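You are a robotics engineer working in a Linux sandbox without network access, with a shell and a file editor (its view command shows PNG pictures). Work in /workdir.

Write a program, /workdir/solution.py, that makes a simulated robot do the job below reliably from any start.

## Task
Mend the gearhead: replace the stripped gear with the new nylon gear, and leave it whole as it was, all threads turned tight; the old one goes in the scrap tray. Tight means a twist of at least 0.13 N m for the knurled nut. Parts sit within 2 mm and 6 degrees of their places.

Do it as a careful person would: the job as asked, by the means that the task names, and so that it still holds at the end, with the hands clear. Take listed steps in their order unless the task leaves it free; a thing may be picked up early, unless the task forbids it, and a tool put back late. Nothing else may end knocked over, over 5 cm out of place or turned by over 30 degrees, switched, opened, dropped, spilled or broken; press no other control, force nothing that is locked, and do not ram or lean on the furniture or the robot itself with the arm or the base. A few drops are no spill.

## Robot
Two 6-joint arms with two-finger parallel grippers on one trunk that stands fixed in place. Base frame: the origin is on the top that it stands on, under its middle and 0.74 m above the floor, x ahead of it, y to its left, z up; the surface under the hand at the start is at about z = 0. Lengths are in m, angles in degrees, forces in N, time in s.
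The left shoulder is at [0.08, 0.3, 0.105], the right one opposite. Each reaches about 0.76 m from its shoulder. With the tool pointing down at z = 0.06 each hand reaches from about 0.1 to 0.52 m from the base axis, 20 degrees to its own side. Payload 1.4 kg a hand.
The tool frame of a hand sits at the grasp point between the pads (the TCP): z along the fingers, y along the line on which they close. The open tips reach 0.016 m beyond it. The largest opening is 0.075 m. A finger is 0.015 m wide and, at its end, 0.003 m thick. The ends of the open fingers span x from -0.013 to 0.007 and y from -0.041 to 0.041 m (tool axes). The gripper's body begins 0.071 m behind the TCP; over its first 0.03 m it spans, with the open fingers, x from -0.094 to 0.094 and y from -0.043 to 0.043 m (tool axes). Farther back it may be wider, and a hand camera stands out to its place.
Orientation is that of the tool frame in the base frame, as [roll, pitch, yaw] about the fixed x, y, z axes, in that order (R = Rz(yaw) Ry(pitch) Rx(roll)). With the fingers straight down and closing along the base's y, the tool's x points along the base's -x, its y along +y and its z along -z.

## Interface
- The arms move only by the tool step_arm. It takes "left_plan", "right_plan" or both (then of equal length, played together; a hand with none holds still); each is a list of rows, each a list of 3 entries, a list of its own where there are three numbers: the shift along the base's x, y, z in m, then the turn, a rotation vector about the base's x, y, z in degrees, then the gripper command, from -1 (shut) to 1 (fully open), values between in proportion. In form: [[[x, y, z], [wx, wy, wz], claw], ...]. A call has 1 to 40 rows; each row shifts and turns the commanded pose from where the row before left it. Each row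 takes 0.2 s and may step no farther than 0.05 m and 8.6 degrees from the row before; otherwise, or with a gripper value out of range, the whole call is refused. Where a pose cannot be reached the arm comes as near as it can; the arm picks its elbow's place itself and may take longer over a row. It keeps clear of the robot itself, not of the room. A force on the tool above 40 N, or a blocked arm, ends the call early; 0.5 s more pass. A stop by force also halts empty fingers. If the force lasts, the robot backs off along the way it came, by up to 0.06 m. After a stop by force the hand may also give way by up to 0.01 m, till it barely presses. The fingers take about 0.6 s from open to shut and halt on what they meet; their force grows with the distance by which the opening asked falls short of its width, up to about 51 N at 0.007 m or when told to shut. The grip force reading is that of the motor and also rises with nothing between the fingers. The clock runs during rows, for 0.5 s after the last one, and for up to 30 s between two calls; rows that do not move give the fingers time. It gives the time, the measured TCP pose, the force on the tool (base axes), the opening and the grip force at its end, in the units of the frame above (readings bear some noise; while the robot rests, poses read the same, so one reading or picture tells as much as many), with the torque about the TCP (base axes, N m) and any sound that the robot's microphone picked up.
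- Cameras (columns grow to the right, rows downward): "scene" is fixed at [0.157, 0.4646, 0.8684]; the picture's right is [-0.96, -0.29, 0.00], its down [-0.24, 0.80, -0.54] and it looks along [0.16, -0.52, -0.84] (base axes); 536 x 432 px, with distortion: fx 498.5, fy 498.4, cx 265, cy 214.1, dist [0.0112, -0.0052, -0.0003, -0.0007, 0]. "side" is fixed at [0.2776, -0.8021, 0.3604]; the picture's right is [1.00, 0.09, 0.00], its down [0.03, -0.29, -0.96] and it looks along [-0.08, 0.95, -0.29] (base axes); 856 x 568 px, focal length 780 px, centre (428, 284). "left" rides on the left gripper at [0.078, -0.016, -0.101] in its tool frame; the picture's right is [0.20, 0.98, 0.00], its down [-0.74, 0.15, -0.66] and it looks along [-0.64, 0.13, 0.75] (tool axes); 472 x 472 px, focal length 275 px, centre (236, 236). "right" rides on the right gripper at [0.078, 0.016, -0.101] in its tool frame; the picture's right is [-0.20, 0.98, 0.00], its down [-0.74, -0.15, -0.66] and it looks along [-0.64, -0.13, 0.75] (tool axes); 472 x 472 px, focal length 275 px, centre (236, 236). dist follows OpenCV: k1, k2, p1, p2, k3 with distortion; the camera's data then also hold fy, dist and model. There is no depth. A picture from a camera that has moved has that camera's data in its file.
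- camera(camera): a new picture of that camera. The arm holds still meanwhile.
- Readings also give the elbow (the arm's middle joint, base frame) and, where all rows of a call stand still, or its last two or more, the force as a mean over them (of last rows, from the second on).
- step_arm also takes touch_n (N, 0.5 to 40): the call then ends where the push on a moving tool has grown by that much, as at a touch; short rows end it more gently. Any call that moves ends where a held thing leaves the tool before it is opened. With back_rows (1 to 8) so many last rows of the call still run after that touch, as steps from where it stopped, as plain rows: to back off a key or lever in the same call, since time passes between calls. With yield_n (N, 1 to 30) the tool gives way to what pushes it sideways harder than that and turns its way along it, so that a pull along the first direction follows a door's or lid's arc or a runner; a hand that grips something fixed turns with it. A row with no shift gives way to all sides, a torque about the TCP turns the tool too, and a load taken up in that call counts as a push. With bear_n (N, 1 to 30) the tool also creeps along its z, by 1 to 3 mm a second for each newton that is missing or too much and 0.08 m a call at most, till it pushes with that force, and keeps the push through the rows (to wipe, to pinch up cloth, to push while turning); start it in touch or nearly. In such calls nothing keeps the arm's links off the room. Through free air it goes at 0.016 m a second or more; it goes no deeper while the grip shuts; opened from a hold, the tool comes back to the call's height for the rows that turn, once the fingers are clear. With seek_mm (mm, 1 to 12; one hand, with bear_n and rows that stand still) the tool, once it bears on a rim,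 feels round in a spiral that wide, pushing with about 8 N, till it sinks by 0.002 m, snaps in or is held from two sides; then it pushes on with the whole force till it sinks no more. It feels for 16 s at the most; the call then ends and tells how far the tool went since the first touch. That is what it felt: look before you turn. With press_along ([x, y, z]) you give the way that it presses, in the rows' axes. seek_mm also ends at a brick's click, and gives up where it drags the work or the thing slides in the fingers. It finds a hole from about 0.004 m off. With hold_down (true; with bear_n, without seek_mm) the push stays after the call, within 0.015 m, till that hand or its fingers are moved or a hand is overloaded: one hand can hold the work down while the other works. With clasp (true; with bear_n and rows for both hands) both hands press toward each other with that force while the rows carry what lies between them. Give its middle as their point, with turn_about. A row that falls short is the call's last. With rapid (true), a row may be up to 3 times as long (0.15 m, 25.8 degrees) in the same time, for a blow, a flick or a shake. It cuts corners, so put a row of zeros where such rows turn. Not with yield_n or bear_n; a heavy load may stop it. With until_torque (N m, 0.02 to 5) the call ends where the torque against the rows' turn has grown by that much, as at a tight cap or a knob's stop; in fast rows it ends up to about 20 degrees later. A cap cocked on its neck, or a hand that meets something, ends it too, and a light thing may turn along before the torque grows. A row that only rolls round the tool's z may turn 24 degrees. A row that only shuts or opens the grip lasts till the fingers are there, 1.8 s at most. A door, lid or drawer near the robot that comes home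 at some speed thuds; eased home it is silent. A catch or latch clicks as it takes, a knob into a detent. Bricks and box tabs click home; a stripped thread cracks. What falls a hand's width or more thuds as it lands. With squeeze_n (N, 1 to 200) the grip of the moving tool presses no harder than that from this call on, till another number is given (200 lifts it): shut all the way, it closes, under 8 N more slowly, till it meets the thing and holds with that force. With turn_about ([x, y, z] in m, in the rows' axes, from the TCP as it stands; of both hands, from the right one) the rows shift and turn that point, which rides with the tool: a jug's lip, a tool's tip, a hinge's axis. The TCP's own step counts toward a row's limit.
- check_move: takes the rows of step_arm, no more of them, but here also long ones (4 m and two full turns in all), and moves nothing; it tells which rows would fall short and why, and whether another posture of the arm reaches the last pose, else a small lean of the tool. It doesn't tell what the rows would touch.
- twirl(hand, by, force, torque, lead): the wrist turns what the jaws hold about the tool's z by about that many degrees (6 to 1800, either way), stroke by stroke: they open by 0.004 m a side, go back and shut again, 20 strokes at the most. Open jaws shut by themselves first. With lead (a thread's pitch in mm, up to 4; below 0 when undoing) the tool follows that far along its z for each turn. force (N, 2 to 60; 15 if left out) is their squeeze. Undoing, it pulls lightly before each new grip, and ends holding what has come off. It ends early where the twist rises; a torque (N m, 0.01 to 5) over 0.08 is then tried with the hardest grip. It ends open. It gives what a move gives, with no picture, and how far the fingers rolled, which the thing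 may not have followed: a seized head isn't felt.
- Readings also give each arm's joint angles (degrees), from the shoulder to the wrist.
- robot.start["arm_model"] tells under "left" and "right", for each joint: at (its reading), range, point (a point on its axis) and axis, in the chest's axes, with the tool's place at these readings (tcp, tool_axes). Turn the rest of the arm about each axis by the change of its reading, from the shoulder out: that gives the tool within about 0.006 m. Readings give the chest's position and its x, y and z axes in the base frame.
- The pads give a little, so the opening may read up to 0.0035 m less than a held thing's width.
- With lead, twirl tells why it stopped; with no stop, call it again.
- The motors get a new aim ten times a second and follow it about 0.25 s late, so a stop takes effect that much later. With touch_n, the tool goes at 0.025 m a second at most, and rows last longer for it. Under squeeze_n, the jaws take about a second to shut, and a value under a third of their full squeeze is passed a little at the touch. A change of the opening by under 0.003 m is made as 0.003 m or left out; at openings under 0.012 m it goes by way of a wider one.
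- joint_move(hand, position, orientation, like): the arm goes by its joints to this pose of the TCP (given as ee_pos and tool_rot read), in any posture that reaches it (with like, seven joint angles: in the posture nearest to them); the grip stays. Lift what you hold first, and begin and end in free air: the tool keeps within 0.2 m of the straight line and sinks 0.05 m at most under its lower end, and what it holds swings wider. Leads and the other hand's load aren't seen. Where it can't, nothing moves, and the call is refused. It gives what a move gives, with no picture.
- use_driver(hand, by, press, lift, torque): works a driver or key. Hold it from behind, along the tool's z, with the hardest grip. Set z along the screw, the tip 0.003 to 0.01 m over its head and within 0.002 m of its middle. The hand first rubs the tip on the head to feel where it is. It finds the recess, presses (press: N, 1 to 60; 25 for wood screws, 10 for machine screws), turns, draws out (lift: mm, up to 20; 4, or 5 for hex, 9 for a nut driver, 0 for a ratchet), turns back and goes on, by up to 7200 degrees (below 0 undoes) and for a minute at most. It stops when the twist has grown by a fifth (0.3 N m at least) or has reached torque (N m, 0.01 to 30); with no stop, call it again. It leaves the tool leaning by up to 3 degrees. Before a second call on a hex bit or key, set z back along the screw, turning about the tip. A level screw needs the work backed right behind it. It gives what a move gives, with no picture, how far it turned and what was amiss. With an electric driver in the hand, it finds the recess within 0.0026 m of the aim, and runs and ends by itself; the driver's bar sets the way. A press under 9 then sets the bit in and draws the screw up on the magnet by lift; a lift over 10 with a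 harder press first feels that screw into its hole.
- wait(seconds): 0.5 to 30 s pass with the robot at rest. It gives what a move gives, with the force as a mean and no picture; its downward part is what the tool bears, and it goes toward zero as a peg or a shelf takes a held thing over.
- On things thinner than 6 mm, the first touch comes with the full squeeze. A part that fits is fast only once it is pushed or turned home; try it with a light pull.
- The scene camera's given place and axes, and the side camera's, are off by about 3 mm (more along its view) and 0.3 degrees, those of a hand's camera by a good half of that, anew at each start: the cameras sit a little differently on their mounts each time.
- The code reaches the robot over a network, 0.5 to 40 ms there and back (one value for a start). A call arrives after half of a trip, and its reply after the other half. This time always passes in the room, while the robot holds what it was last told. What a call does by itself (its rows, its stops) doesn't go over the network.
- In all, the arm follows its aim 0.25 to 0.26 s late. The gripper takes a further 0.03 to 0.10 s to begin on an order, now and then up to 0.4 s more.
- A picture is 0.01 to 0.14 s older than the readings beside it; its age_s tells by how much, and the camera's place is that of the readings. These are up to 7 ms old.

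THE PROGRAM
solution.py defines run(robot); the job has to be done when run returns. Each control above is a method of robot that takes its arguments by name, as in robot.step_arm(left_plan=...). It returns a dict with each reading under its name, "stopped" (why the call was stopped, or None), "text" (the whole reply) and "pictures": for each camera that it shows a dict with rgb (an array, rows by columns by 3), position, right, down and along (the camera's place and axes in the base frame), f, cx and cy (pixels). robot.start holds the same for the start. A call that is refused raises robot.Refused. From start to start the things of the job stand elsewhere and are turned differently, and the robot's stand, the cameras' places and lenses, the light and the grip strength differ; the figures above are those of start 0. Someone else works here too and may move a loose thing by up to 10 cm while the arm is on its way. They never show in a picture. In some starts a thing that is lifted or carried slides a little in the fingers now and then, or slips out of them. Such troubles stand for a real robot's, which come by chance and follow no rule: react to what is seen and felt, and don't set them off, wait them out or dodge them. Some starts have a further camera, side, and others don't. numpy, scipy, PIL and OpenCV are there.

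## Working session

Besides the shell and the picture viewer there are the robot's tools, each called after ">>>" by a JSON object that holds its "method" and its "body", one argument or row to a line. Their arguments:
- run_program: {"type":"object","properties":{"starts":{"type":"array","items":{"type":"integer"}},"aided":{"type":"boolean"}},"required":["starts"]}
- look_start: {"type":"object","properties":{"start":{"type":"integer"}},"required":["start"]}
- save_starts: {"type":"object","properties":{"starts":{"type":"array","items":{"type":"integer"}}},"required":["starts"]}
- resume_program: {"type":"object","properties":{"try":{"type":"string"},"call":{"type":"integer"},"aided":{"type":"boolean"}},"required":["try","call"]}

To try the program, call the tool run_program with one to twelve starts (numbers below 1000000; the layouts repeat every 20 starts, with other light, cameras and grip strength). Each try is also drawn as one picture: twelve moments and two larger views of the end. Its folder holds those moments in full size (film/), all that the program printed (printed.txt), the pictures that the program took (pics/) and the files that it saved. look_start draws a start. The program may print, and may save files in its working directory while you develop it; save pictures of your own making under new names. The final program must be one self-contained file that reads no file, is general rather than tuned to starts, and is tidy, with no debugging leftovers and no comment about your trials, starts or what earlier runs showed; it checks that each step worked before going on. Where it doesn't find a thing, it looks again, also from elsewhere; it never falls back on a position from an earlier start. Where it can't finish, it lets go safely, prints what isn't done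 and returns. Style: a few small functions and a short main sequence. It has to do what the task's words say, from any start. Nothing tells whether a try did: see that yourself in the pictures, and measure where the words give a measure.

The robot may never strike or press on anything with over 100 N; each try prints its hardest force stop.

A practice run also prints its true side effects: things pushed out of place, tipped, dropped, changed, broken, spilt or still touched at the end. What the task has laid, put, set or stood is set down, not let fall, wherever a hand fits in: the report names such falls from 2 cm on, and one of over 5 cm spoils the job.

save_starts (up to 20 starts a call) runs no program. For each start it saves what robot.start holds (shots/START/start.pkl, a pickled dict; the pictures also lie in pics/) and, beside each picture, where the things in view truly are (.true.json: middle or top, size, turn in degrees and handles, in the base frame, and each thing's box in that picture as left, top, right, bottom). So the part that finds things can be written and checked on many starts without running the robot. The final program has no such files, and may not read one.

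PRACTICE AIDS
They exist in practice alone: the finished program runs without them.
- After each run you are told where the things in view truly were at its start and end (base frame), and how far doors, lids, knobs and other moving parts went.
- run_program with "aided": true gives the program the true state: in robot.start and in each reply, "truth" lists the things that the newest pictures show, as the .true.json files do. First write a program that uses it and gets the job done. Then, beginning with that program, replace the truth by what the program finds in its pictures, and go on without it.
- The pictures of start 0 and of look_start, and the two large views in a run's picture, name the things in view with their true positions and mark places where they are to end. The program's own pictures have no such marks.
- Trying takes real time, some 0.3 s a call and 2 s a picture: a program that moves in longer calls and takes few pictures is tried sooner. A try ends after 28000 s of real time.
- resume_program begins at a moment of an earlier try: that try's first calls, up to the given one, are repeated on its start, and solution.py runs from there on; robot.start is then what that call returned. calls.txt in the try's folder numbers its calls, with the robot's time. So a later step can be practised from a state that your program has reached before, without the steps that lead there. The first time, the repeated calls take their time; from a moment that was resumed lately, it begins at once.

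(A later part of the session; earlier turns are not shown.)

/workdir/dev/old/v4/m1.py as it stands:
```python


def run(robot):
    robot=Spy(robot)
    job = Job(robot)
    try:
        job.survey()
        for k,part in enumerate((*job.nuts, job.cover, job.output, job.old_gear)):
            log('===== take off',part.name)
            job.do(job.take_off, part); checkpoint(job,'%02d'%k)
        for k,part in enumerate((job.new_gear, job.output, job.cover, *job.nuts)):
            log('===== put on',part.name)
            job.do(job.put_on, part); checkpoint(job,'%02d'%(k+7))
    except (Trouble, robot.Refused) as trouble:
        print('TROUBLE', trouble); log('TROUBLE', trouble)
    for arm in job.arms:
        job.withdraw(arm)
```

```bash
cd /workdir; sed -n 278,312p dev/c6_job.py; cat dev/c7_main.py; cat dev/c4_bench.py
```

```text
    def draw_up(self, arm):
        """Raises the held part slowly till it is free of any pins."""
        arm.move(*arm.way(arm.pose(), raised(arm.pose(), arm.load.kind.entry + 0.01), 0.005), lead=arm.lag())

    def carry(self, arm, tool):
        """Takes the held part to above a tool pose, no higher than it has to be, so that it cannot fall far."""
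        part, here = arm.load, arm.pose()
        heights = np.maximum(cv2.dilate(self.heights(part), np.ones((5, 5))), 0.015)
        way = [here, *arm.way(here, at_height(tool, here[2, 3]), 0.025)]
        needs = [T[2, 3] + CLEAR - self.bench.room(heights, arm, T, part.width, part.bodies(T @ part.hold)) for T in way]
        needs = [min(max(needs[:k + 2]), max(needs[max(k - 1, 0):]), TRAVEL + 0.02) for k in range(len(way))]
        note("carry", (np.array(needs) * 1000,))
        arm.move(*map(at_height, way, needs), pace=0.035)

    def release(self, arm, height=0.0):
        """Opens the fingers; the part stays where it stands."""
        part, arm.load = arm.load, None
        T = arm.pose() @ part.hold
        part.pose = at_height(level(T[:3, 3], heading(T)), height)
        arm.move(min(OPEN, part.width + SLACK), raised(arm.pose(), 0.03), lead=arm.lag(), pace=0.015)

    def set_down(self, arm, tool, height=0.0):
        """Lowers the held part till it stands, and lets go."""
        arm.move(raised(tool, 0.008), lead=arm.lag(), pace=0.025)
        arm.sink(raised(tool, -0.012), 3 * MM, 0.006)
        note("set down", (arm.pose()[2, 3] - tool[2, 3]) * 1000)
        self.release(arm, height)

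    def turned_holds(self, part):
        hold = part.hold if part.rest is None else part.hold @ part.rest
        return [hold @ spun(yaw) for yaw in (ANY_WAY if part.kind.round else (0, np.pi))]

    def free_spot(self, arm, taker):
        """A place on bare mat for the held part: on this hand's side, or where the taker's can have it, too."""


def run(robot):
    job, todo = Job(robot), []
    try:
        job.survey()
        todo += [(job.take_off, part) for part in (*job.nuts, job.cover, job.output, job.old_gear)]
        todo += [(job.put_on, part) for part in (job.new_gear, job.output, job.cover, *job.nuts)]
        while todo:
            job.do(*todo[0])
            del todo[0]
    except (Trouble, robot.Refused) as trouble:
        note("TROUBLE", str(trouble))
        undone = ", ".join(f"{step.__name__.replace('_', ' ')} the {part.name}" for step, part in todo)
        print(f"Stopped: {trouble}. Not done: {undone or 'the whole job'}.")
    for arm in job.arms:
        job.withdraw(arm)


# ---------------------------------------------------------------- the bench

CELL = 4 * MM


def hand_points(T, jaws, bearing):
    """Points on the outside of the fingers, the gripper's body, its camera and the wrist."""
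    fingers = [(x, side * (jaws / 2 + 0.003 + flare * rise), TIP - rise)
               for rise in np.arange(0, 0.075, 0.008) for side in (-1, 1) for flare in (0, 0.2, 0.4)
               for x in np.linspace(0.007, -0.007 - max(rise, 1.6 * rise - 0.025), 5)]
    body = [(x, y, -0.071 - 0.2 * max(x, 0)) for x in np.arange(-0.1, 0.11, 0.02) for y in (-0.045, 0, 0.045)]
    wrist = apply(level(apply(T, [-0.044, 0, -0.14]), bearing), [(0.11, y, 0) for y in (-0.035, 0, 0.035)])
    return np.vstack([apply(T, fingers + body), wrist])


class Bench:
    """A map of where the mat is bare."""

    def __init__(self):
        self.corner = np.array([-0.1, -0.6])
        self.places = np.stack(np.meshgrid(np.arange(200), np.arange(300), [0]), -1)[:, :, 0] * CELL
        self.places[..., :2] += self.corner
        self.bare = np.zeros(self.places.shape[:2], bool)

    def cells(self, points):
        index = ((points[..., :2] - self.corner) / CELL).round().astype(np.int32)
        return np.clip(index, 0, np.array(self.bare.shape[::-1]) - 1)

    def patch(self, points):
        return cv2.fillPoly(np.zeros(self.bare.shape, np.uint8), [cv2.convexHull(self.cells(points))], 1) > 0

    def see(self, view):
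        """Takes in a picture, and gives the cells where it shows something other than mat."""
        other, blocked = np.moveaxis(sample(np.dstack([view.mask("other"), view.blocked]), view.project(self.places)), 2, 0)
        shown = (blocked < 0.1) & (np.linalg.norm(self.places - view.pose[:3, 3], axis=2) < 2.2 * view.pose[2, 3])
        self.bare |= shown & (other < 0.5)
        return shown & (other >= 0.5)

    def confine(self, view):
        """A copy of a picture with all masked that is too large for a gear or lies over ground never seen bare."""
        view = view.without([])
        flat = (np.dstack(np.indices(view.blocked.shape)[::-1]) - view.centre) / view.focal
        rays = flat @ view.pose[:3, :2].T + view.pose[:3, 2]
        depth = view.pose[2, 3] / np.maximum(-rays[..., 2:], 1e-3)
        bare = self.read(cv2.erode(np.uint8(self.bare), np.ones((3, 3))), view.pose[:3, 3] + rays * depth)
        large = np.zeros_like(bare)
        for tone in "pale", "dark":
            patches = cv2.erode(np.uint8(view.mask(tone) > view.blocked), np.ones((3, 3)))
            for outline in cv2.findContours(patches, cv2.RETR_EXTERNAL, cv2.CHAIN_APPROX_NONE)[0]:
                scale = np.median(depth[outline[..., 1], outline[..., 0]]) / view.focal[0]
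                if cv2.contourArea(outline) * scale ** 2 > 0.065 ** 2:
                    cv2.fillPoly(large, [outline], 1)
        view.blocked[bare <= cv2.dilate(large, np.ones((5, 5)))] = 1
        return view

    def read(self, layer, points):
        cells = self.cells(points)
        return layer[cells[..., 1], cells[..., 0]]

    def stack(self, hulls):
        return np.max([self.patch(hull) * np.float32(hull[:, 2].max()) for hull in hulls], 0)

    def unknown(self, hulls):
        """The cells that were never seen bare, apart from those at these things."""
        return ~self.bare & (cv2.dilate(self.stack(hulls), np.ones((5, 5))) == 0)

    def heights(self, hulls, skipped, berth=0.0):
        """How high things stand, but for the skipped ones.

        What is not known may rise steeply from its edge, and like a wall from its sides, for as far as berth.
        """
        depth = cv2.distanceTransform(np.uint8(self.unknown(hulls + skipped)), cv2.DIST_L2, 3) * CELL
        depth = np.minimum(cv2.dilate(depth, np.ones((2 * int(berth / CELL) + 1, 1))), 8 * depth)
        return np.maximum(self.stack(hulls), np.minimum(3 * depth, 0.01 + 2 * depth))

    def room(self, heights, arm, T, jaws, bodies=()):
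        """How far the hand at T and the bodies in it stay above what stands round them. The mat may be nearer."""
        heights = cv2.dilate(np.where(heights > 0, heights, np.float32(-0.006)), np.ones((3, 3)))
        points = hand_points(T, jaws, arm.bearing(T[:3, 3]))
        return min([*points[:, 2] - self.read(heights, points),
                    *(body[:, 2].min() - heights[self.patch(body)].max() for body in bodies)])

    def spots(self, heights, kind, yaw, near, margin):
        """Poses in which a thing has bare mat all round it, the nearest first."""
        rim = self.cells(apply(level(np.r_[self.corner + 25 * CELL, 0], yaw), kind.rim[:, 0]))
        taken = cv2.dilate(np.uint8(heights > 0), cv2.fillPoly(np.zeros((51, 51), np.uint8), [rim], 1))
        places = self.places[::2, ::2][cv2.distanceTransform(1 - taken, cv2.DIST_L2, 3)[::2, ::2] * CELL > margin]
        return [level(place, yaw) for place in places[np.argsort(np.linalg.norm(places - near, axis=1))]]


# ---------------------------------------------------------------- parts that have tumbled

VOXEL = 3 * MM
PITCHES = np.array([-45, 30]) * DEG


class Silhouettes:
    """Finds how a part lies from several pictures; each comes with the evidence of its pixels, from -1 to 1.

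    The part lies on the mat or on one of the hulls, never on ground that is not known.
    Only its two widest bodies are drawn, since a polished shaft mirrors what is round it.
    """

    def __init__(self, kind, pictures, bench, hulls, near):
        self.kind, self.pictures, self.bench, self.near = kind, pictures, bench, near * [1, 1, 0]
        self.middle = kind.bodies[0].mean(0)
        self.bodies, self.hull = [body - self.middle for body in kind.bodies[:2]], kind.hull - self.middle
        self.sizes = np.sort(np.ptp(kind.bodies[0], axis=0))
        self.low = cv2.erode(bench.stack(hulls) + bench.unknown(hulls), np.ones((3, 3)))
        self.high = cv2.dilate(bench.stack(hulls), np.ones((3, 3)))
        self.random = np.random.default_rng(0)

    def guesses(self, count=60000):
        """Poses that the pictures leave room for."""
        corner = self.near - [44 * VOXEL, 44 * VOXEL, 0]
        voxels = np.moveaxis(np.indices((89, 89, 36)), 0, 3) * VOXEL + corner
        volume = np.mean([sample(cv2.GaussianBlur(evidence, (0, 0), 1.5), view.project(voxels.reshape(89, -1, 3)))
                          for view, evidence in self.pictures], 0).reshape(89, 89, 36)
        weight = np.maximum(volume.ravel().astype(float) - 0.3, 1e-6) ** 2
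        places = self.random.choice(voxels.reshape(-1, 3), count, p=weight / weight.sum())
        axes = Rotation.from_quat(self.random.normal(size=(count, 4))).as_matrix()
        if not self.kind.round:
            axes[axes[:, 2, 2] < 0, :, 1:] *= -1
        inner = np.vstack([share * body for body in self.bodies for share in ((0.85,) if self.kind.round else (0.85, 0.4))])
        index = ((places[:, None] + inner @ axes.transpose(0, 2, 1) - corner) / VOXEL).round().astype(int)
        filled = volume[tuple(np.clip(index, 0, [88, 88, 35]).transpose(2, 0, 1))].mean(1)
        sunk = np.maximum(-(places[:, 2] + (axes[:, 2] @ self.hull.T).min(1)) - VOXEL, 0)
        return [pose(places[k], axes[k]) for k in np.argsort(50 * sunk - filled)[:200]]

    def score(self, T):
        """The evidence inside the part's outline, less a fine for a pose in which it could not lie."""
        area = 0
        for view, evidence in self.pictures:
            inside = np.zeros(evidence.shape, np.uint8)
            for body in self.bodies:
                cv2.fillConvexPoly(inside, cv2.convexHull(np.int32(view.project(apply(T, body)) * 8)), 1, shift=3)
            area += evidence[inside > 0].sum() * (0.85 * norm(self.near - view.pose[:3, 3]) / view.focal[0]) ** 2
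        points = apply(T, self.hull)
        low, high = self.bench.read(self.low, points), self.bench.read(self.high, points)
        fine = max((low - points[:, 2]).max() - 0.003, (points[:, 2] - high).min() - 0.02, 0) / self.sizes[2]
        if not high.any():
            fine += abs(points[:, 2].min()) / self.sizes[2] + 0.5 * np.abs(np.arccos(T[2, 2].clip(-1, 1)) - self.kind.rests).min()
        return area / (self.sizes[1:].prod() * len(self.pictures)) - fine

    def climb(self, T):
        best = self.score(T), T
        for scale in np.geomspace(1, 0.06, 350):
            step = self.random.normal(size=6) * np.repeat([0.12 * self.sizes[2], 0.3], 3) * self.random.integers(2, size=6)
            T = nudge(best[1], scale * step)
            best = max(best, (self.score(T), T), key=first)
        return best

    def find(self):
        """The score and the pose that explain the pictures best."""
        score, T = max(map(self.climb, sorted(self.guesses(), key=self.score)[-8:]), key=first)
        return score, T @ pose(-self.middle)


def pinches(kind, T, body):
    """Ways to take a body of a part that lies at T between the fingertips.

    Each is the tool's pose and the frame in the part that the hand can then bring level onto the mat.
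    """
    length = np.ptp(body[:, 2]) * kind.round
    for along, grip in itertools.product(steps(0.3 * length, 4 * MM), kind.grips):
        middle = level(body.mean(0) + [0, 0, along], grip)
        for pitch in np.arange(-180, 180, 7.5) * DEG:
            tool = middle @ pose(axes=turn([0, np.pi + pitch, 0])) @ pose([0, 0, 0.0035 - TIP])
            if (T @ tool)[2, 2] < -0.7 and abs((T @ tool)[2, 1]) < 0.26:
                rest = middle @ pose(axes=turn([0, pitch - np.clip(pitch, *PITCHES), 0])) @ spun(-grip)
                lowest = min(apply(inverse(rest), kind.hull)[:, 2].min(), hand_points(inverse(rest) @ tool, 0, 0)[:, 2].min() - 0.004)
                yield T @ tool, rest @ pose([0, 0, lowest])
```

```bash
cd /workdir; cat dev/c2_arm.py; cat dev/c3_model.py
```

```text
# ---------------------------------------------------------------- the arms

OPEN = 75 * MM
SLACK = 10 * MM
TIP = 16 * MM
TRAVEL = 0.125
FINGER = np.array([(6.31, 16.92, -34.01), (6.14, 7.54, -11.16), (6.09, 2.64, 16.28),
                   (5.18, 0.12, 16.40), (-6.34, -0.07, 15.44), (-33.6, 0.97, -15.68)]) * MM
JOINTS = [0, 1, 3, 4, 5, 6]
SHOULDER, PITCH, ROLL = 1, 3, 5
FOLDED = -20 * DEG
PLAY = np.array([0.125, 0, 0, 0.09, 0.08, 0.06]) * DEG
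DRIFT = np.array([0.08, 0.06, 0.06, 0.12, 0.12, 0.2]) * DEG
CREEP = np.repeat([0.02, 0.06], 3)
UP = np.eye(6)[2]
STILL = "still"


class Chain:
    """The arm's geometry as its motors read it."""

    def __init__(self, start, side):
        model, chest = start["arm_model"][side], np.array(start["chest position"])
        self.zero = np.array(model["at"])[JOINTS] * DEG
        self.limits = np.array(model["range"])[JOINTS] * DEG
        self.points = np.array(model["point"])[JOINTS] + chest
        self.axes = np.array(model["axis"])[JOINTS]
        self.tool = pose(model["tcp"] + chest, Rotation.from_matrix(np.transpose(model["tool_axes"])).as_matrix())

    def forward(self, angles):
        """The tool's pose and its derivatives by the joints."""
        T, axes, points = np.eye(4), [], []
        for axis, point, angle in zip(self.axes, self.points, angles - self.zero):
            axes.append(T[:3, :3] @ axis)
            points.append(apply(T, point))
            R = turn(axis * angle)
            T = T @ pose(point - R @ point, R)
        T = T @ self.tool
        return T, np.vstack([np.cross(axes, T[:3, 3] - points).T, np.transpose(axes)])

    def solve(self, T):
        """Joint angles for a tool pose that points about down; None if it is too far off."""
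        bearing = np.arctan2(*(T[:3, 3] - self.points[0])[1::-1])
        angles = np.array([0, 15, 105, 60, 90, 0]) * DEG
        angles[[0, ROLL]] = [bearing, wrap(heading(T) - bearing)] * np.sign(self.axes[[0, ROLL], 2])
        for _ in range(40):
            now, J = self.forward(angles)
            miss = gap(T, now)
            if np.abs(miss).max() < 2e-6:
                return angles
            step = np.linalg.solve(J.T @ J + 1e-6 * np.eye(6), J.T @ miss)
            angles = angles + step * min(1, 0.4 / np.abs(step).max())
        return None


class Arm:
    """One arm. It learns from its camera how far its true pose lies from its readings."""

    def __init__(self, robot, side):
        self.robot, self.side, self.reply = robot, side, robot.start
        self.chain = Chain(robot.start, side)
        self.foot = self.chain.points[0]
        self.base = ring(self.foot, 0.062, 0.16)[:, 0]
        self.aim, self.jaws, self.load, self.stops = self.reading(), OPEN, None, []
        self.angles = self.motors()
        # Errors of the six joints, of the arm's foot (shift, turn) and of the tool's place.
        self.error = np.zeros(15)
        self.spread = np.diag(np.repeat([0.015, 0.035, 0.014, 0.01, 0.0005], 3) ** 2)
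        self.looked_at, self.fixes = self.angles, 0
        self.mount = inverse(self.aim) @ View(robot.start["pictures"][side]).pose

    def read(self, name):
        return self.reply[f"{self.side}_{name}"]

    def reading(self):
        return pose(self.read("ee_pos"), Rotation.from_euler("xyz", self.read("tool_rot"), True).as_matrix())

    def motors(self):
        exact = self.chain.solve(self.reading())
        return np.array(self.read("joint angles"))[JOINTS] * DEG if exact is None else exact

    def within_play(self, angles):
        motors = self.motors()
        return np.clip(angles, motors - PLAY, motors + PLAY)

    def model(self, angles, error):
        T = self.chain.forward(angles + error[:6])[0] @ pose(error[12:])
        return nudge(pose(self.foot), error[6:12]) @ pose(-self.foot) @ T

    def pose(self):
        """Where the tool truly is."""
        return self.model(self.angles, self.error)

    def lag(self):
        """The step from the tool to where it is told to be."""
        return gap(self.aim, self.chain.forward(self.angles)[0])

    def miss(self, T):
        """The step from the tool to a true pose."""
        return gap(self.aim_for(T), self.chain.forward(self.angles)[0])

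    def bearing(self, place):
        return np.arctan2(place[1] - self.foot[1], place[0] - self.foot[0])

    def roll(self, T):
        return wrap(heading(T) - self.bearing(T[:3, 3]))

    def facing(self, place, roll=0.0):
        return down(place, self.bearing(place) + roll)

    def angles_for(self, T):
        """The joint readings that put the tool truly at T, and how far the hand must lean out or the arm fold back."""
        foot = nudge(pose(self.foot), self.error[6:12]) @ pose(-self.foot)
        axis, lean = turn([0, 0, self.bearing(T[:3, 3])]) @ [0, -1, 0], 0.0
        low, high = (self.chain.limits + [DEG, -DEG]).T
        for _ in range(12):
            angles = self.chain.solve(inverse(foot) @ nudge(T, np.r_[0, 0, 0, axis * lean]) @ pose(-self.error[12:]))
            if angles is not None:
                angles = angles - self.error[:6]
                if angles[PITCH] < high[PITCH]:
                    lean += max(0, FOLDED - angles[SHOULDER])
                    return angles.clip(low, high), lean if (low < angles).all() and (angles < high).all() else np.inf
            lean += 8 * DEG if angles is None else 0.5 * (angles[PITCH] - high[PITCH]) + 0.2 * DEG
        return None, np.inf

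    def lean(self, *poses):
        return max(self.angles_for(T)[1] for T in poses)

    def stops_near(self, T):
        """How often the hand was stopped at about this place and heading."""
        return sum(norm(gap(T, stop)[:2]) < 0.04 and abs(wrap(heading(T) - heading(stop))) < 40 * DEG for stop in self.stops)

    def aim_for(self, T):
        angles = self.angles_for(T)[0]
        if angles is None:
            raise Trouble(f"the {self.side} hand cannot reach {T[:3, 3].round(3)}")
        return self.chain.forward(angles)[0]

    def play(self, rows, **options):
        """Runs rows, each a step of the aim and an opening of the jaws."""
        plan = [[step[:3].tolist(), (step[3:] / DEG).tolist(), float(np.clip(2 * jaws / OPEN - 1, -1, 1))]
                for step, jaws in rows]
        self.reply = self.robot.step_arm(**{f"{self.side}_plan": plan}, **options)
        self.angles = self.within_play(self.angles)
        for step, self.jaws in rows:
            self.aim = nudge(self.aim, step)
        stopped = self.reply["stopped"] or any("out of reach" in key for key in self.reply)
        if stopped:
            self.aim = self.reading()
        if self.load is not None and not self.holds(self.load.width):
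            raise Mishap(f"the {self.load.name} has slipped from the fingers")
        if stopped:
            self.balk()

    def balk(self):
        self.stops.append(self.pose())
        raise Mishap(f"the {self.side} hand was stopped on its way")

    def holds(self, width):
        return abs(self.read("opening") - width) < 4 * MM

    def move(self, *items, lead=np.zeros(6), pace=0.045, spin=8.3 * DEG, **options):
        """Goes through items: true poses, which the aim passes by lead, openings of the jaws and STILL."""
        rows, last, jaws = [], self.aim, self.jaws
        for item in items:
            if isinstance(item, np.ndarray):
                aim = nudge(self.aim_for(item), lead)
                whole, last = gap(aim, last), aim
                count = int(max(norm(whole[:3]) / pace, norm(whole[3:]) / spin)) + 1
                rows += [(whole / count, jaws)] * count
            else:
                jaws = jaws if item is STILL else item
                rows.append((np.zeros(6), jaws))
        for start in range(0, len(rows), 40):
            self.play(rows[start:start + 40], **options)

    def shift(self, step, rows=1):
        self.play([(np.asarray(step) / rows, self.jaws)] * rows)

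    def settle(self, T, within=0.7 * MM, tries=4):
        """Creeps onto T against the friction of the joints. Tells whether it was there already."""
        for count in range(tries):
            miss = self.miss(T)
            if norm(miss[:3] * [1, 1, 0.4]) < within and norm(miss[3:]) < 0.8 * DEG:
                return count == 0
            self.shift(0.75 * np.clip(miss, -CREEP, CREEP))
        return False

    def sink(self, T, pace, push=0.011):
        """Creeps straight down to T. Where it meets something that bears the push, it eases off and tells so."""
        lead = self.lag()
        while self.miss(T)[2] < -0.5 * MM:
            if self.lag()[2] < lead[2] - push:
                self.shift(0.7 * (lead - self.lag()))
                return False
            self.shift(0.6 * np.clip(self.miss(T), -CREEP / 8, CREEP / 8) * [1, 1, 0, 1, 1, 1] - pace * UP)
        return True

    def pull(self):
        """Pulls lightly upward. Tells whether what is held came along; if not, eases off again."""
        height = self.pose()[2, 3]
        self.shift(0.014 * UP, 2)
        note("pull", (self.pose()[2, 3] - height) * 1000)
        if self.pose()[2, 3] > height + 0.0025:
            return True
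        self.shift(-0.014 * UP)
        return False

    def way(self, start, end, step=0.04, spin=7 * DEG):
        """Poses from start to end; the wrist rolls the way that its range allows."""
        rolls = [self.roll(start), self.roll(end)]
        tilts = [gap(T, down(T[:3, 3], heading(T))) for T in (start, end)]
        shift, swing = end[:3, 3] - start[:3, 3], wrap(self.bearing(end[:3, 3]) - self.bearing(start[:3, 3]))
        count = int(max(norm(shift) / step, abs(rolls[1] - rolls[0] + swing) / spin)) + 1
        return [nudge(self.facing(start[:3, 3] + s * shift, rolls[0] + s * (rolls[1] - rolls[0])),
                      tilts[0] + s * (tilts[1] - tilts[0])) for s in np.arange(1, count + 1) / count]

    def travel(self, T, jaws=STILL):
        """Rises, sets the jaws, and goes at a safe height to the pose above T."""
        here = self.pose()
        above = down([*here[:2, 3], max(TRAVEL, here[2, 3])], heading(here))
        if self.load is None:
            self.swing(*self.way(here, above), jaws, *self.way(above, at_height(T, TRAVEL), 0.05, 20 * DEG))
        else:
            self.move(*self.way(here, above), jaws, *self.way(above, at_height(T, TRAVEL)))

    def swing(self, *items, **options):
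        self.move(*items, pace=0.07, spin=25 * DEG, rapid=True, **options)

    def fingers(self, sign):
        return FINGER * [1, sign, 1] + [0, sign * self.read("opening") / 2, 0]

    def look(self):
        """A picture from the hand, with the gripper masked."""
        view = View(self.robot.camera(camera=self.side)["pictures"][self.side])
        for sign in (-1, 1):
            points = view.project(self.fingers(sign), self.mount)
            flanks = points[[-1, 0]] + 8 * (points[[-1, 0]] - points[[-2, 1]])
            outline = np.int32(np.vstack([points, flanks]))
            cv2.fillPoly(view.blocked, [outline], 1)
            cv2.polylines(view.blocked, [outline], True, 1, 5)
        view.blocked[int(view.project(np.array([0, 0, -0.055]), self.mount)[1]):] = 1
        view.pose = self.pose() @ self.mount
        return view

    def find_mount(self):
        """Measures the camera's place on the hand from the open fingers."""
        view = View(self.robot.camera(camera=self.side)["pictures"][self.side])
        outline = np.concatenate([path(self.fingers(sign), 1.5 * MM) for sign in (-1, 1)])
        shift = view.best_shift(view.project(outline, self.mount), 12)
        guess = np.r_[-self.mount[:3, :2] @ (shift / view.focal) * 0.13, 0, 0, 0]
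        fit = Fit(view, lambda x: view.project(outline, nudge(self.mount, x)), lambda x: True,
                  doubt(3, 0.12), (6, 4, 3, 2, 1.5, 1.5), guess)
        note("mount", view, fit)
        if fit.share > 0.7:
            self.mount = nudge(self.mount, fit.x)
        return fit.share > 0.7

    def locate(self, view, frame, shape):
        """Corrects the arm's errors from a picture of a known shape that stands at frame."""
        def camera(error):
            return self.model(self.angles, error) @ self.mount

        travel = np.minimum(np.abs(self.angles - self.looked_at) / (10 * DEG), 1)
        drift = np.diag(np.r_[((0.3 + travel) * DRIFT) ** 2 + 0.6 * PLAY ** 2, np.zeros(9)])
        H = slopes(lambda d: gap(camera(self.error + d), view.pose), 15)
        spreads = [self.spread + drift, self.spread + 25 * drift]
        fits = [view.register(shape, frame, H @ spread @ H.T) for spread in spreads]
        jolted = int(fits[1].count > 1.15 * fits[0].count)
        spread, fit = spreads[jolted], fits[jolted]
        note("locate", view, fit, "JOLTED" * jolted, fits[1 - jolted].count)
        if fit.share < 0.55 or fit.count < 40:
            return False
        prior = H @ spread @ H.T
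        gain = spread @ H.T @ np.linalg.inv(prior)
        error = self.error + gain @ fit.x
        for _ in range(3):
            error += gain @ gap(nudge(view.pose, fit.x), camera(error))
        # Most of a joint's correction is where it lies within its play.
        angles = self.within_play(self.angles + 0.7 * (error - self.error)[:6])
        error[:6] -= angles - self.angles
        self.error, self.spread = error, spread - gain @ (prior - fit.spread) @ gain.T
        self.angles = self.looked_at = angles
        self.fixes += 1
        return True


# ---------------------------------------------------------------- the things
# The gearhead's frame lies on the bench under the middle of its cover, the output shaft toward -y.
# A part's frame lies in the middle of its underside.

AXIS = np.zeros(2)
STUDS = [np.array([x * 19.5, y * 59]) * MM for y in (-1, 1) for x in (-1, 1)]
SHAFT, MIDDLE, INPUT = np.array([[0, -29.8], [0, 0.6], [0, 29.6]]) * MM
BASE_TOP, COVER_TOP = 24 * MM, 53 * MM
HOUSING = [box(AXIS, 0.0445, 0.1047, 0, 0.006), box(AXIS, 0.029, 0.068, 0, BASE_TOP)]
FITTINGS = [box((0, y), 0.0175, 0.012, 0.006, 0.022) for y in (-0.08, 0.08)] + [
    drum(pin, 0.003, BASE_TOP, top) for pin, top in zip([*STUDS, SHAFT, MIDDLE, INPUT], [0.061] * 4 + [0.036, 0.048, 0.041])]
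PINION = 12
TRAY_FLOOR = 4 * MM
ANY_WAY = np.arange(0, 360, 15) * DEG


class Kind:
    """What a thing looks like and how it is held.

    It is made of convex bodies, the widest first, and lies still on the mat at the tilts in rests.
    rim is the border of its patch of colour, and turns are the yaws in which its edges look different.
    The fingers shut to width with the tool at hold from the thing's frame, heading toward one of grips.
    It is free of its pins when it has risen by entry.
    """

    def __init__(self, bodies, edges, rim, colour, turns=(0,), width=0.0, hold=(0, 0, 0), grips=ANY_WAY,
                 entry=0.0, teeth=0, rests=(0,), dark=False):
        self.bodies, self.hull, self.rests = bodies, np.vstack(bodies), np.array(rests) * DEG
        self.shape, self.rim, self.colour, self.dark, self.turns = Shape(edges), rim, colour, dark, turns
        self.width, self.hold, self.grips, self.entry, self.teeth = width, hold, grips, entry, teeth
        reach = np.linalg.norm(rim[:, 0, :2], axis=1)
        self.round = np.ptp(reach) < MM
        self.margin = min(0.25 * reach.min(), 6 * MM)
        self.yaws = [0] if self.round else np.arange(0, 180, 5) * DEG

    def held(self, grip):
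        """The thing's pose in the tool's frame."""
        return inverse(spun(grip) @ down(self.hold, 0))


class Part:
    """A thing of the job: fitted at its seat, loose at its pose, or held at hold in a hand.

    While a tumbled part is held, rest is the frame in it that is to come level onto the mat.
    """

    def __init__(self, name, kind, seat=None, fitted=True):
        self.name, self.kind, self.seat, self.fitted = name, kind, seat, fitted
        self.pose = seat if fitted else None
        self.hold = self.gripped = self.width = self.rest = None

    def has_slid(self):
        slide = gap(self.hold, self.gripped)
        return norm(slide[:3]) > 1.5 * MM or norm(slide[3:5]) > 3 * DEG

    def hull(self):
        return apply(self.pose, self.kind.hull)

    def bodies(self, T):
        return [apply(T, body) for body in self.kind.bodies]


def cover_edges(z):
    edges = [rectangle(-0.0121, 0.0121, -0.0081, 0.0422, z + 0.0002)]
    for s in (-1, 1):
        edges += [line((s * 0.029, -0.046, z), (s * 0.029, 0.046, z)),
                  line((-0.009, s * 0.068, z), (0.009, s * 0.068, z))]
    return edges


def nut_edges(centre, z):
    return [ring(centre, 0.0092, z + 0.013, 27), ring(centre, 0.003, z + 0.013, 10)]


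def cluster(colour, height, dark=False):
    """A gear wheel with a pinion on top."""
    return Kind([drum(AXIS, 0.02, 0, 0.0057), drum(AXIS, 0.0095, 0.0057, height)],
                [teeth(26, 0.0057), teeth(PINION, height), ring(AXIS, 0.003, height, 10)],
                ring(AXIS, 0.0195, 0.006, 20), colour, np.arange(-90, 90, 2) * DEG, 0.0195, (0, 0, 0.023),
                np.arange(15, 360, 30) * DEG, 0.016, 26, (0, 180), dark)


NEW_GEAR, OLD_GEAR, BRASS_GEAR = cluster("pale", 0.0148), cluster("other", 0.0148, True), cluster("other", 0.0128)
OUTPUT_GEAR = Kind([drum(AXIS, 0.0215, 0.0147, 0.0207), drum(AXIS, 0.0076, 0, 0.0147), drum(AXIS, 0.0038, 0.0207, 0.052)],
                   [apply(spun(np.pi / 28), teeth(28, 0.0207)), ring(AXIS, 0.0038, 0.052, 10)],
                   ring(AXIS, 0.021, 0.021, 20), "other", np.arange(-6, 7, 2) * DEG, 0.0075, (0, 0, 0.042),
                   entry=0.0115, teeth=28, rests=(0, 45, 120), dark=True)
NUT = Kind([drum(AXIS, 0.0093, 0.003, 0.013), drum(AXIS, 0.0056, 0, 0.003)], nut_edges(AXIS, 0), ring(AXIS, 0.0092, 0.013),
           "other", width=0.0175, hold=(0, 0, 0.0215), entry=0.006, rests=(0, 90, 180))
COVER = Kind([box(AXIS, 0.029, 0.068, 0, 0.029)], cover_edges(0.029) + [ring(stud, 0.0035, 0.029, 10) for stud in STUDS],
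             rectangle(-0.029, 0.029, -0.068, 0.068, 0.029, 0.012), "blue",
             np.add.outer([0, 180], np.arange(-4, 5, 2)).ravel() * DEG, 0.057, (-0.018, 0, 0.028),
             np.array([90, -90]) * DEG, 0.035)
TRAY = Kind([box(AXIS, 0.065, 0.05, 0, 0.035)], [rectangle(-0.065, 0.065, -0.05, 0.05, 0.035)],
            rectangle(-0.065, 0.065, -0.05, 0.05, 0.035, 0.012), "red")


def gearhead_shape(eye, nuts, covered, geared):
    """The gearhead's edges with these nuts on, with or without its cover and its output gear."""
    edges = [rectangle(-0.0445, 0.0445, -0.1047, 0.1047, 0.0053)]
    blocks = [block(AXIS, 0.0282, 0.067, 0, (COVER_TOP if covered else BASE_TOP) - 0.0005),
              block(AXIS, 0.016, 0.091, 0, 0.017)]
    for s in (-1, 1):
        edges.append(path([(-0.0174, s * 0.07, 0.0177), (-0.0174, s * 0.0916, 0.0177),
                           (0.0174, s * 0.0916, 0.0177), (0.0174, s * 0.07, 0.0177)]))
    if covered:
        edges += cover_edges(COVER_TOP)
    else:
        edges += [post(stud, 0.003, 0.027, 0.056, eye) for stud in STUDS]
        edges += [line((s * 0.0287, -0.058, BASE_TOP), (s * 0.0287, 0.058, BASE_TOP), 4 * MM) for s in (-1, 1)]
        edges += [line((-0.02, s * 0.0675, BASE_TOP), (0.02, s * 0.0675, BASE_TOP)) for s in (-1, 1)]
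        edges += [ring(MIDDLE, 0.0023, 0.0473, 10), ring(INPUT, 0.0023, 0.0404, 10)]
        blocks += [block(INPUT, 0.019, 0.019, 0, 0.03), block(MIDDLE, 0.019, 0.019, 0, 0.037)]
    if geared:
        edges.append(ring(SHAFT, 0.0038, 0.0765, 10))
        blocks += [block(SHAFT, 0.004, 0.004, 0, 0.076), block(SHAFT, 0.02, 0.02, 0, 0.045)]
    else:
        edges.append(ring(SHAFT, 0.005, 0.0244))
    for stud in nuts:
        edges += nut_edges(stud, COVER_TOP)
        blocks.append(block(stud, 0.009, 0.009, 0, 0.065))
    return Shape(edges, blocks)


def find_gearhead(view, tilt=0.01):
    """How well the gearhead shows in a picture whose camera may be off by tilt degrees, and its frame."""
    score, cover = view.search(COVER, np.array([0.3, 0, BASE_TOP]), 0.3)
    if score < 0.3:
        return 0, None
    guesses = np.array([at_height(cover, 0) @ level((x * MM, y * MM, 0), flip)
                        for flip in (0, np.pi) for x in (-3, 3) for y in range(-30, 31, 6)])
    fit = view.measure(gearhead_shape(None, STUDS, True, True), guesses, doubt([10, 10, 2 * tilt], [tilt, tilt, 5]),
                       len(guesses), (4, 3, 2, 1.5, 1.5))
    note("gearhead", view, fit, score)
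    return fit.share * (fit.count > 80), level(fit.pose[:3, 3] * [1, 1, 0], heading(fit.pose))
```

```bash
cd /workdir; ls runs | tail -30; ls runs/027_start155 | head -30; cat dev/m1.py dev/m3.py dev/build.sh dev/final.sh; cat dev/devtools.py | head -150
```

```text
024_start210
024_start211
024_start212
024_start213
024_start214
025_start214
026_start215
026_start216
026_start217
026_start218
026_start219
026_start220
026_start221
026_start222
026_start4243
026_start51004
026_start600005
026_start777006
027_start143
027_start144
027_start145
027_start147
027_start148
027_start149
027_start150
027_start151
027_start152
027_start153
027_start154
027_start155
calls.txt
cp00.pkl
cp01.pkl
cp02.pkl
cp03.pkl
cp04.pkl
film
film.png
fits
log.txt
pics
printed.txt
solution.py
trace.pkl


_run = run
def run(robot): _run(Spy(robot))


# development only: opens the fingers on the way, to test the recovery
import lay
DROP = dict(share=None, step=None, plan=[])
_play, _carry, _do, _run = Arm.play, Job.carry, Job.do, run
def play(self, rows, **options):
    if self.load is not None and DROP['share'] is not None:
        k = min(int(DROP['share'] * len(rows)), len(rows) - 1); DROP['share'] = None
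        wide = min(OPEN, self.load.width + 0.008)
        rows = rows[:k] + [(step, wide) for step, _ in rows[k:k + 1]] + [(np.zeros(6), wide)]
        log('@@@@@ injected drop of', self.load.name)
    return _play(self, rows, **options)
def carry(self, arm, tool):
    for entry in DROP['plan']:
        if entry[0] == DROP['step']:
            DROP['plan'].remove(entry); DROP['share'] = entry[1]; break
    return _carry(self, arm, tool)
def do(self, step, part):
    DROP['step'] = 0 if DROP['step'] is None else DROP['step'] + 1
    return _do(self, step, part)
Arm.play, Job.carry, Job.do = play, carry, do
# steps: 0-3 nuts off, 4 cover off, 5 output off, 6 old gear, 7 new gear, 8 output on, 9 cover on, 10-13 nuts on
PLANS = {143: [(5, .3), (9, .3)], 144: [(8, .8), (4, .6)], 145: [(8, .9), (10, .3)], 147: [(5, .6), (9, .85)], 148: [(8, .4), (1, .6)],
         149: [(5, .1), (4, .25)], 150: [(8, .99), (9, .15)], 151: [(5, .45), (7, .3)], 152: [(8, .6), (6, .6)], 153: [(5, .75), (4, .85)],
         154: [(8, .2), (9, .6)], 155: [(8, .75), (5, .2)]}
def run(robot):
    key = np.array(robot.start['pictures']['scene']['position'])
    for s, plan in PLANS.items():
        if norm(np.array(lay.start(s)['pictures']['scene']['position']) - key) < 1e-6:
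            DROP['plan'] = list(plan); log('plan', s, plan)
    _run(Spy(robot))
#!/bin/bash
# build.sh main.py : concatenates the parts with the development hooks
cd /workdir/dev
( echo "import sys; sys.path.insert(0,'/workdir/dev')"; echo "from devtools import *"; cat c[0-9]_*.py; cat "$1" ) > ../solution.py
python3 -m py_compile ../solution.py && rm -rf ../__pycache__
#!/bin/bash
# final.sh : concatenates the parts without the development hooks
cd /workdir/dev
cat c0_head.txt c[1-9]_*.py | grep -v '^ *note(' > ../solution.py
python3 -m py_compile ../solution.py && rm -rf ../__pycache__
import pickle,time,os,sys,numpy as np,cv2
np.set_printoptions(precision=3,suppress=True,linewidth=200)
T0=time.time(); LOG=[None]; CNT=[0]; STEP=[-1]; QUIET=[False,False]
def load(run):
    out=[]
    with open('/workdir/runs/%s/trace.pkl'%run,'rb') as f:
        while True:
            try: out.append(pickle.load(f))
            except EOFError: return out
def log(*a):
    if any(QUIET): return
    if LOG[0] is None: LOG[0]=open('log.txt','a',buffering=1)
    print(*a,file=LOG[0])
def note(tag,view=None,fit=None,*more):
    if any(QUIET): return
    if tag=='STEP':
        STEP[0]+=1; checkpoint(view,'%02d'%STEP[0]); return log('=====',more[0].replace('_',' '),more[1])
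    if tag=='LIES':
        part,T,score=more; ims=[]; log('  # LIES',part.name,'score %.2f'%score,(T[:3,3]*1000).round(),'tilt %.0f'%np.degrees(np.arccos(np.clip(T[2,2],-1,1))),'views',len(view))
        for v in view:
            im=v.rgb[...,::-1].copy()
            for b in part.bodies(T): cv2.polylines(im,[cv2.convexHull(np.int32(v.project(b)*8))],True,(0,0,255),1,cv2.LINE_AA,3)
            ims.append(im[:380])
        os.makedirs('fits',exist_ok=True); cv2.imwrite('fits/%03d_lies.jpg'%CNT[0],np.hstack(ims)); return
    if fit is None: return log('  #',tag,*[np.round(v,2) if isinstance(v,(float,np.ndarray)) else v for v in (view if isinstance(view,tuple) else (view,))])
    log('  #',tag,'share %.2f n %d'%(fit.share,fit.count),np.round(fit.x*1000,1),*more)
    im=cv2.resize(view.rgb[...,::-1],None,fx=2,fy=2,interpolation=cv2.INTER_CUBIC).copy()
    for p,s,h in zip(fit.pixels,fit.seen,fit.hit):
        if s: cv2.circle(im,tuple(np.int32(np.clip((p+.5)*16,-1e5,1e5))),8,(0,0,255) if h else (255,0,255),-1,cv2.LINE_AA,3)
    os.makedirs('fits',exist_ok=True); cv2.imwrite('fits/%03d_%s.jpg'%(CNT[0],tag.replace(' ','_')),im[:720])
def brief(t):
    return ' | '.join('%s %s t%s y%s'%(x['name'][:14],(np.array(x['centre'])*1000).round().astype(int).tolist(),x['tilt'],int(x['yaw'])) for x in t if 'centre' in x and x['name'].split()[-1] in('nut','gear','cover'))
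class Spy:
    def __init__(s,r,replay=None):
        s.r=r; s.start=r.start; s.Refused=r.Refused; s.f=open('trace.pkl','wb'); s.tr=None; s.old=[]
        if replay:
            s.old=load(replay[0])[:replay[1]+1]; s.start=s.old.pop(0)[2]; QUIET[0]=True
        pickle.dump(('start',{},s.start),s.f); s.last=s.start
    def __getattr__(s,name):
        def f(**kw):
            t=time.time(); CNT[0]+=1
            if not s.old: QUIET[0]=False
            try:
                if s.old:
                    n,kw0,r=s.old.pop(0)
                    if n!=name: QUIET[0]=False; log('REPLAY MISMATCH',CNT[0],n,name); raise SystemExit('replay mismatch')
                    kw=kw0
                else: r=getattr(s.r,name)(**kw)
            except s.Refused as e: log(CNT[0],name,'REFUSED',e); raise
            s.last=r
            pickle.dump((name,kw,{k:v for k,v in r.items() if k!='text'}),s.f); s.f.flush()
            h=kw.get('hand') or ('left' if 'left_plan' in kw else 'right')
            o={k:(round(v,3) if isinstance(v,float) else v) for k,v in kw.items() if not k.endswith('plan')}
            if name=='camera': log(CNT[0],name,kw['camera'])
            else:
                pl=kw.get(h+'_plan'); d=''
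                if pl: d='n%d d%s w%s g%.1f'%(len(pl),(np.sum([x[0] for x in pl],0)*1000).round(1),np.sum([x[1] for x in pl],0).round(1),(pl[-1][2]+1)*37.5)
                ex=[f'{k}: {v}' for k,v in r.items() if k not in ('text','truth','pictures','stopped','clock') and not k.startswith(('left_','right_','chest')) and 'joints allow' not in k]
                o.pop('rapid',0)
                if 'clock' in r: log(CNT[0],name[:4],h[0],d,o or '','-> t%.0f/%.0f'%(r['clock'],time.time()-T0),(np.array(r[h+'_ee_pos'])*1000).round(1),'F',r.get(h+'_mean force',r[h+'_wrist_force']),'Mz',r[h+'_moment'][2],'o%.1f gf%.0f'%(r[h+'_opening']*1000,r[h+'_finger_force']),r['stopped'] or '',*ex)
                else: log(CNT[0],name,o,*ex)
            if r.get('truth'):
                b=set(brief(r['truth']).split(' | '))
                if s.tr is not None and b-s.tr: log('     truth:',' | '.join(sorted(b-s.tr)))
                s.tr=b
            return r
        return f
def save(name,obj): pickle.dump(obj,open(name+'.pkl','wb'))
ARM=('aim','jaws','error','spread','looked_at','fixes','mount','angles')
def checkpoint(job,name):
    st=dict(call=CNT[0],start=job.robot.start,frame=job.frame,bare=job.bench.bare,resting=[a.side for a in job.resting],
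        arms={a.side:({k:getattr(a,k) for k in ARM},{k:v for k,v in a.reply.items() if k!='pictures'},None if a.load is None else job.parts.index(a.load)) for a in job.arms},
        parts=[(p.name,p.pose,p.fitted,p.hold,p.seat) for p in job.parts])
    pickle.dump(st,open('cp%s.pkl'%name,'wb')); log('=== checkpoint',name,'after call',CNT[0])
def restore(Job,spy,path):
    st=pickle.load(open('/workdir/runs/'+path+'.pkl','rb')); spy.start=st['start']; CNT[0]=st['call']
    job=Job(spy); job.frame=st['frame']; job.bench.bare=st['bare']; job.lay_out()
    for p,(n,ps,f,h,seat) in zip(job.parts,st['parts']):
        assert p.name==n,(p.name,n); p.pose,p.fitted,p.hold=ps,f,h
        if seat is not None: p.seat=seat
    for a in job.arms:
        d,a.reply,l=st['arms'][a.side]; a.__dict__.update(d); a.load=None if l is None else job.parts[l]
        if a.side in st['resting']: job.resting.add(a)
        else: job.active=a
    return job
```

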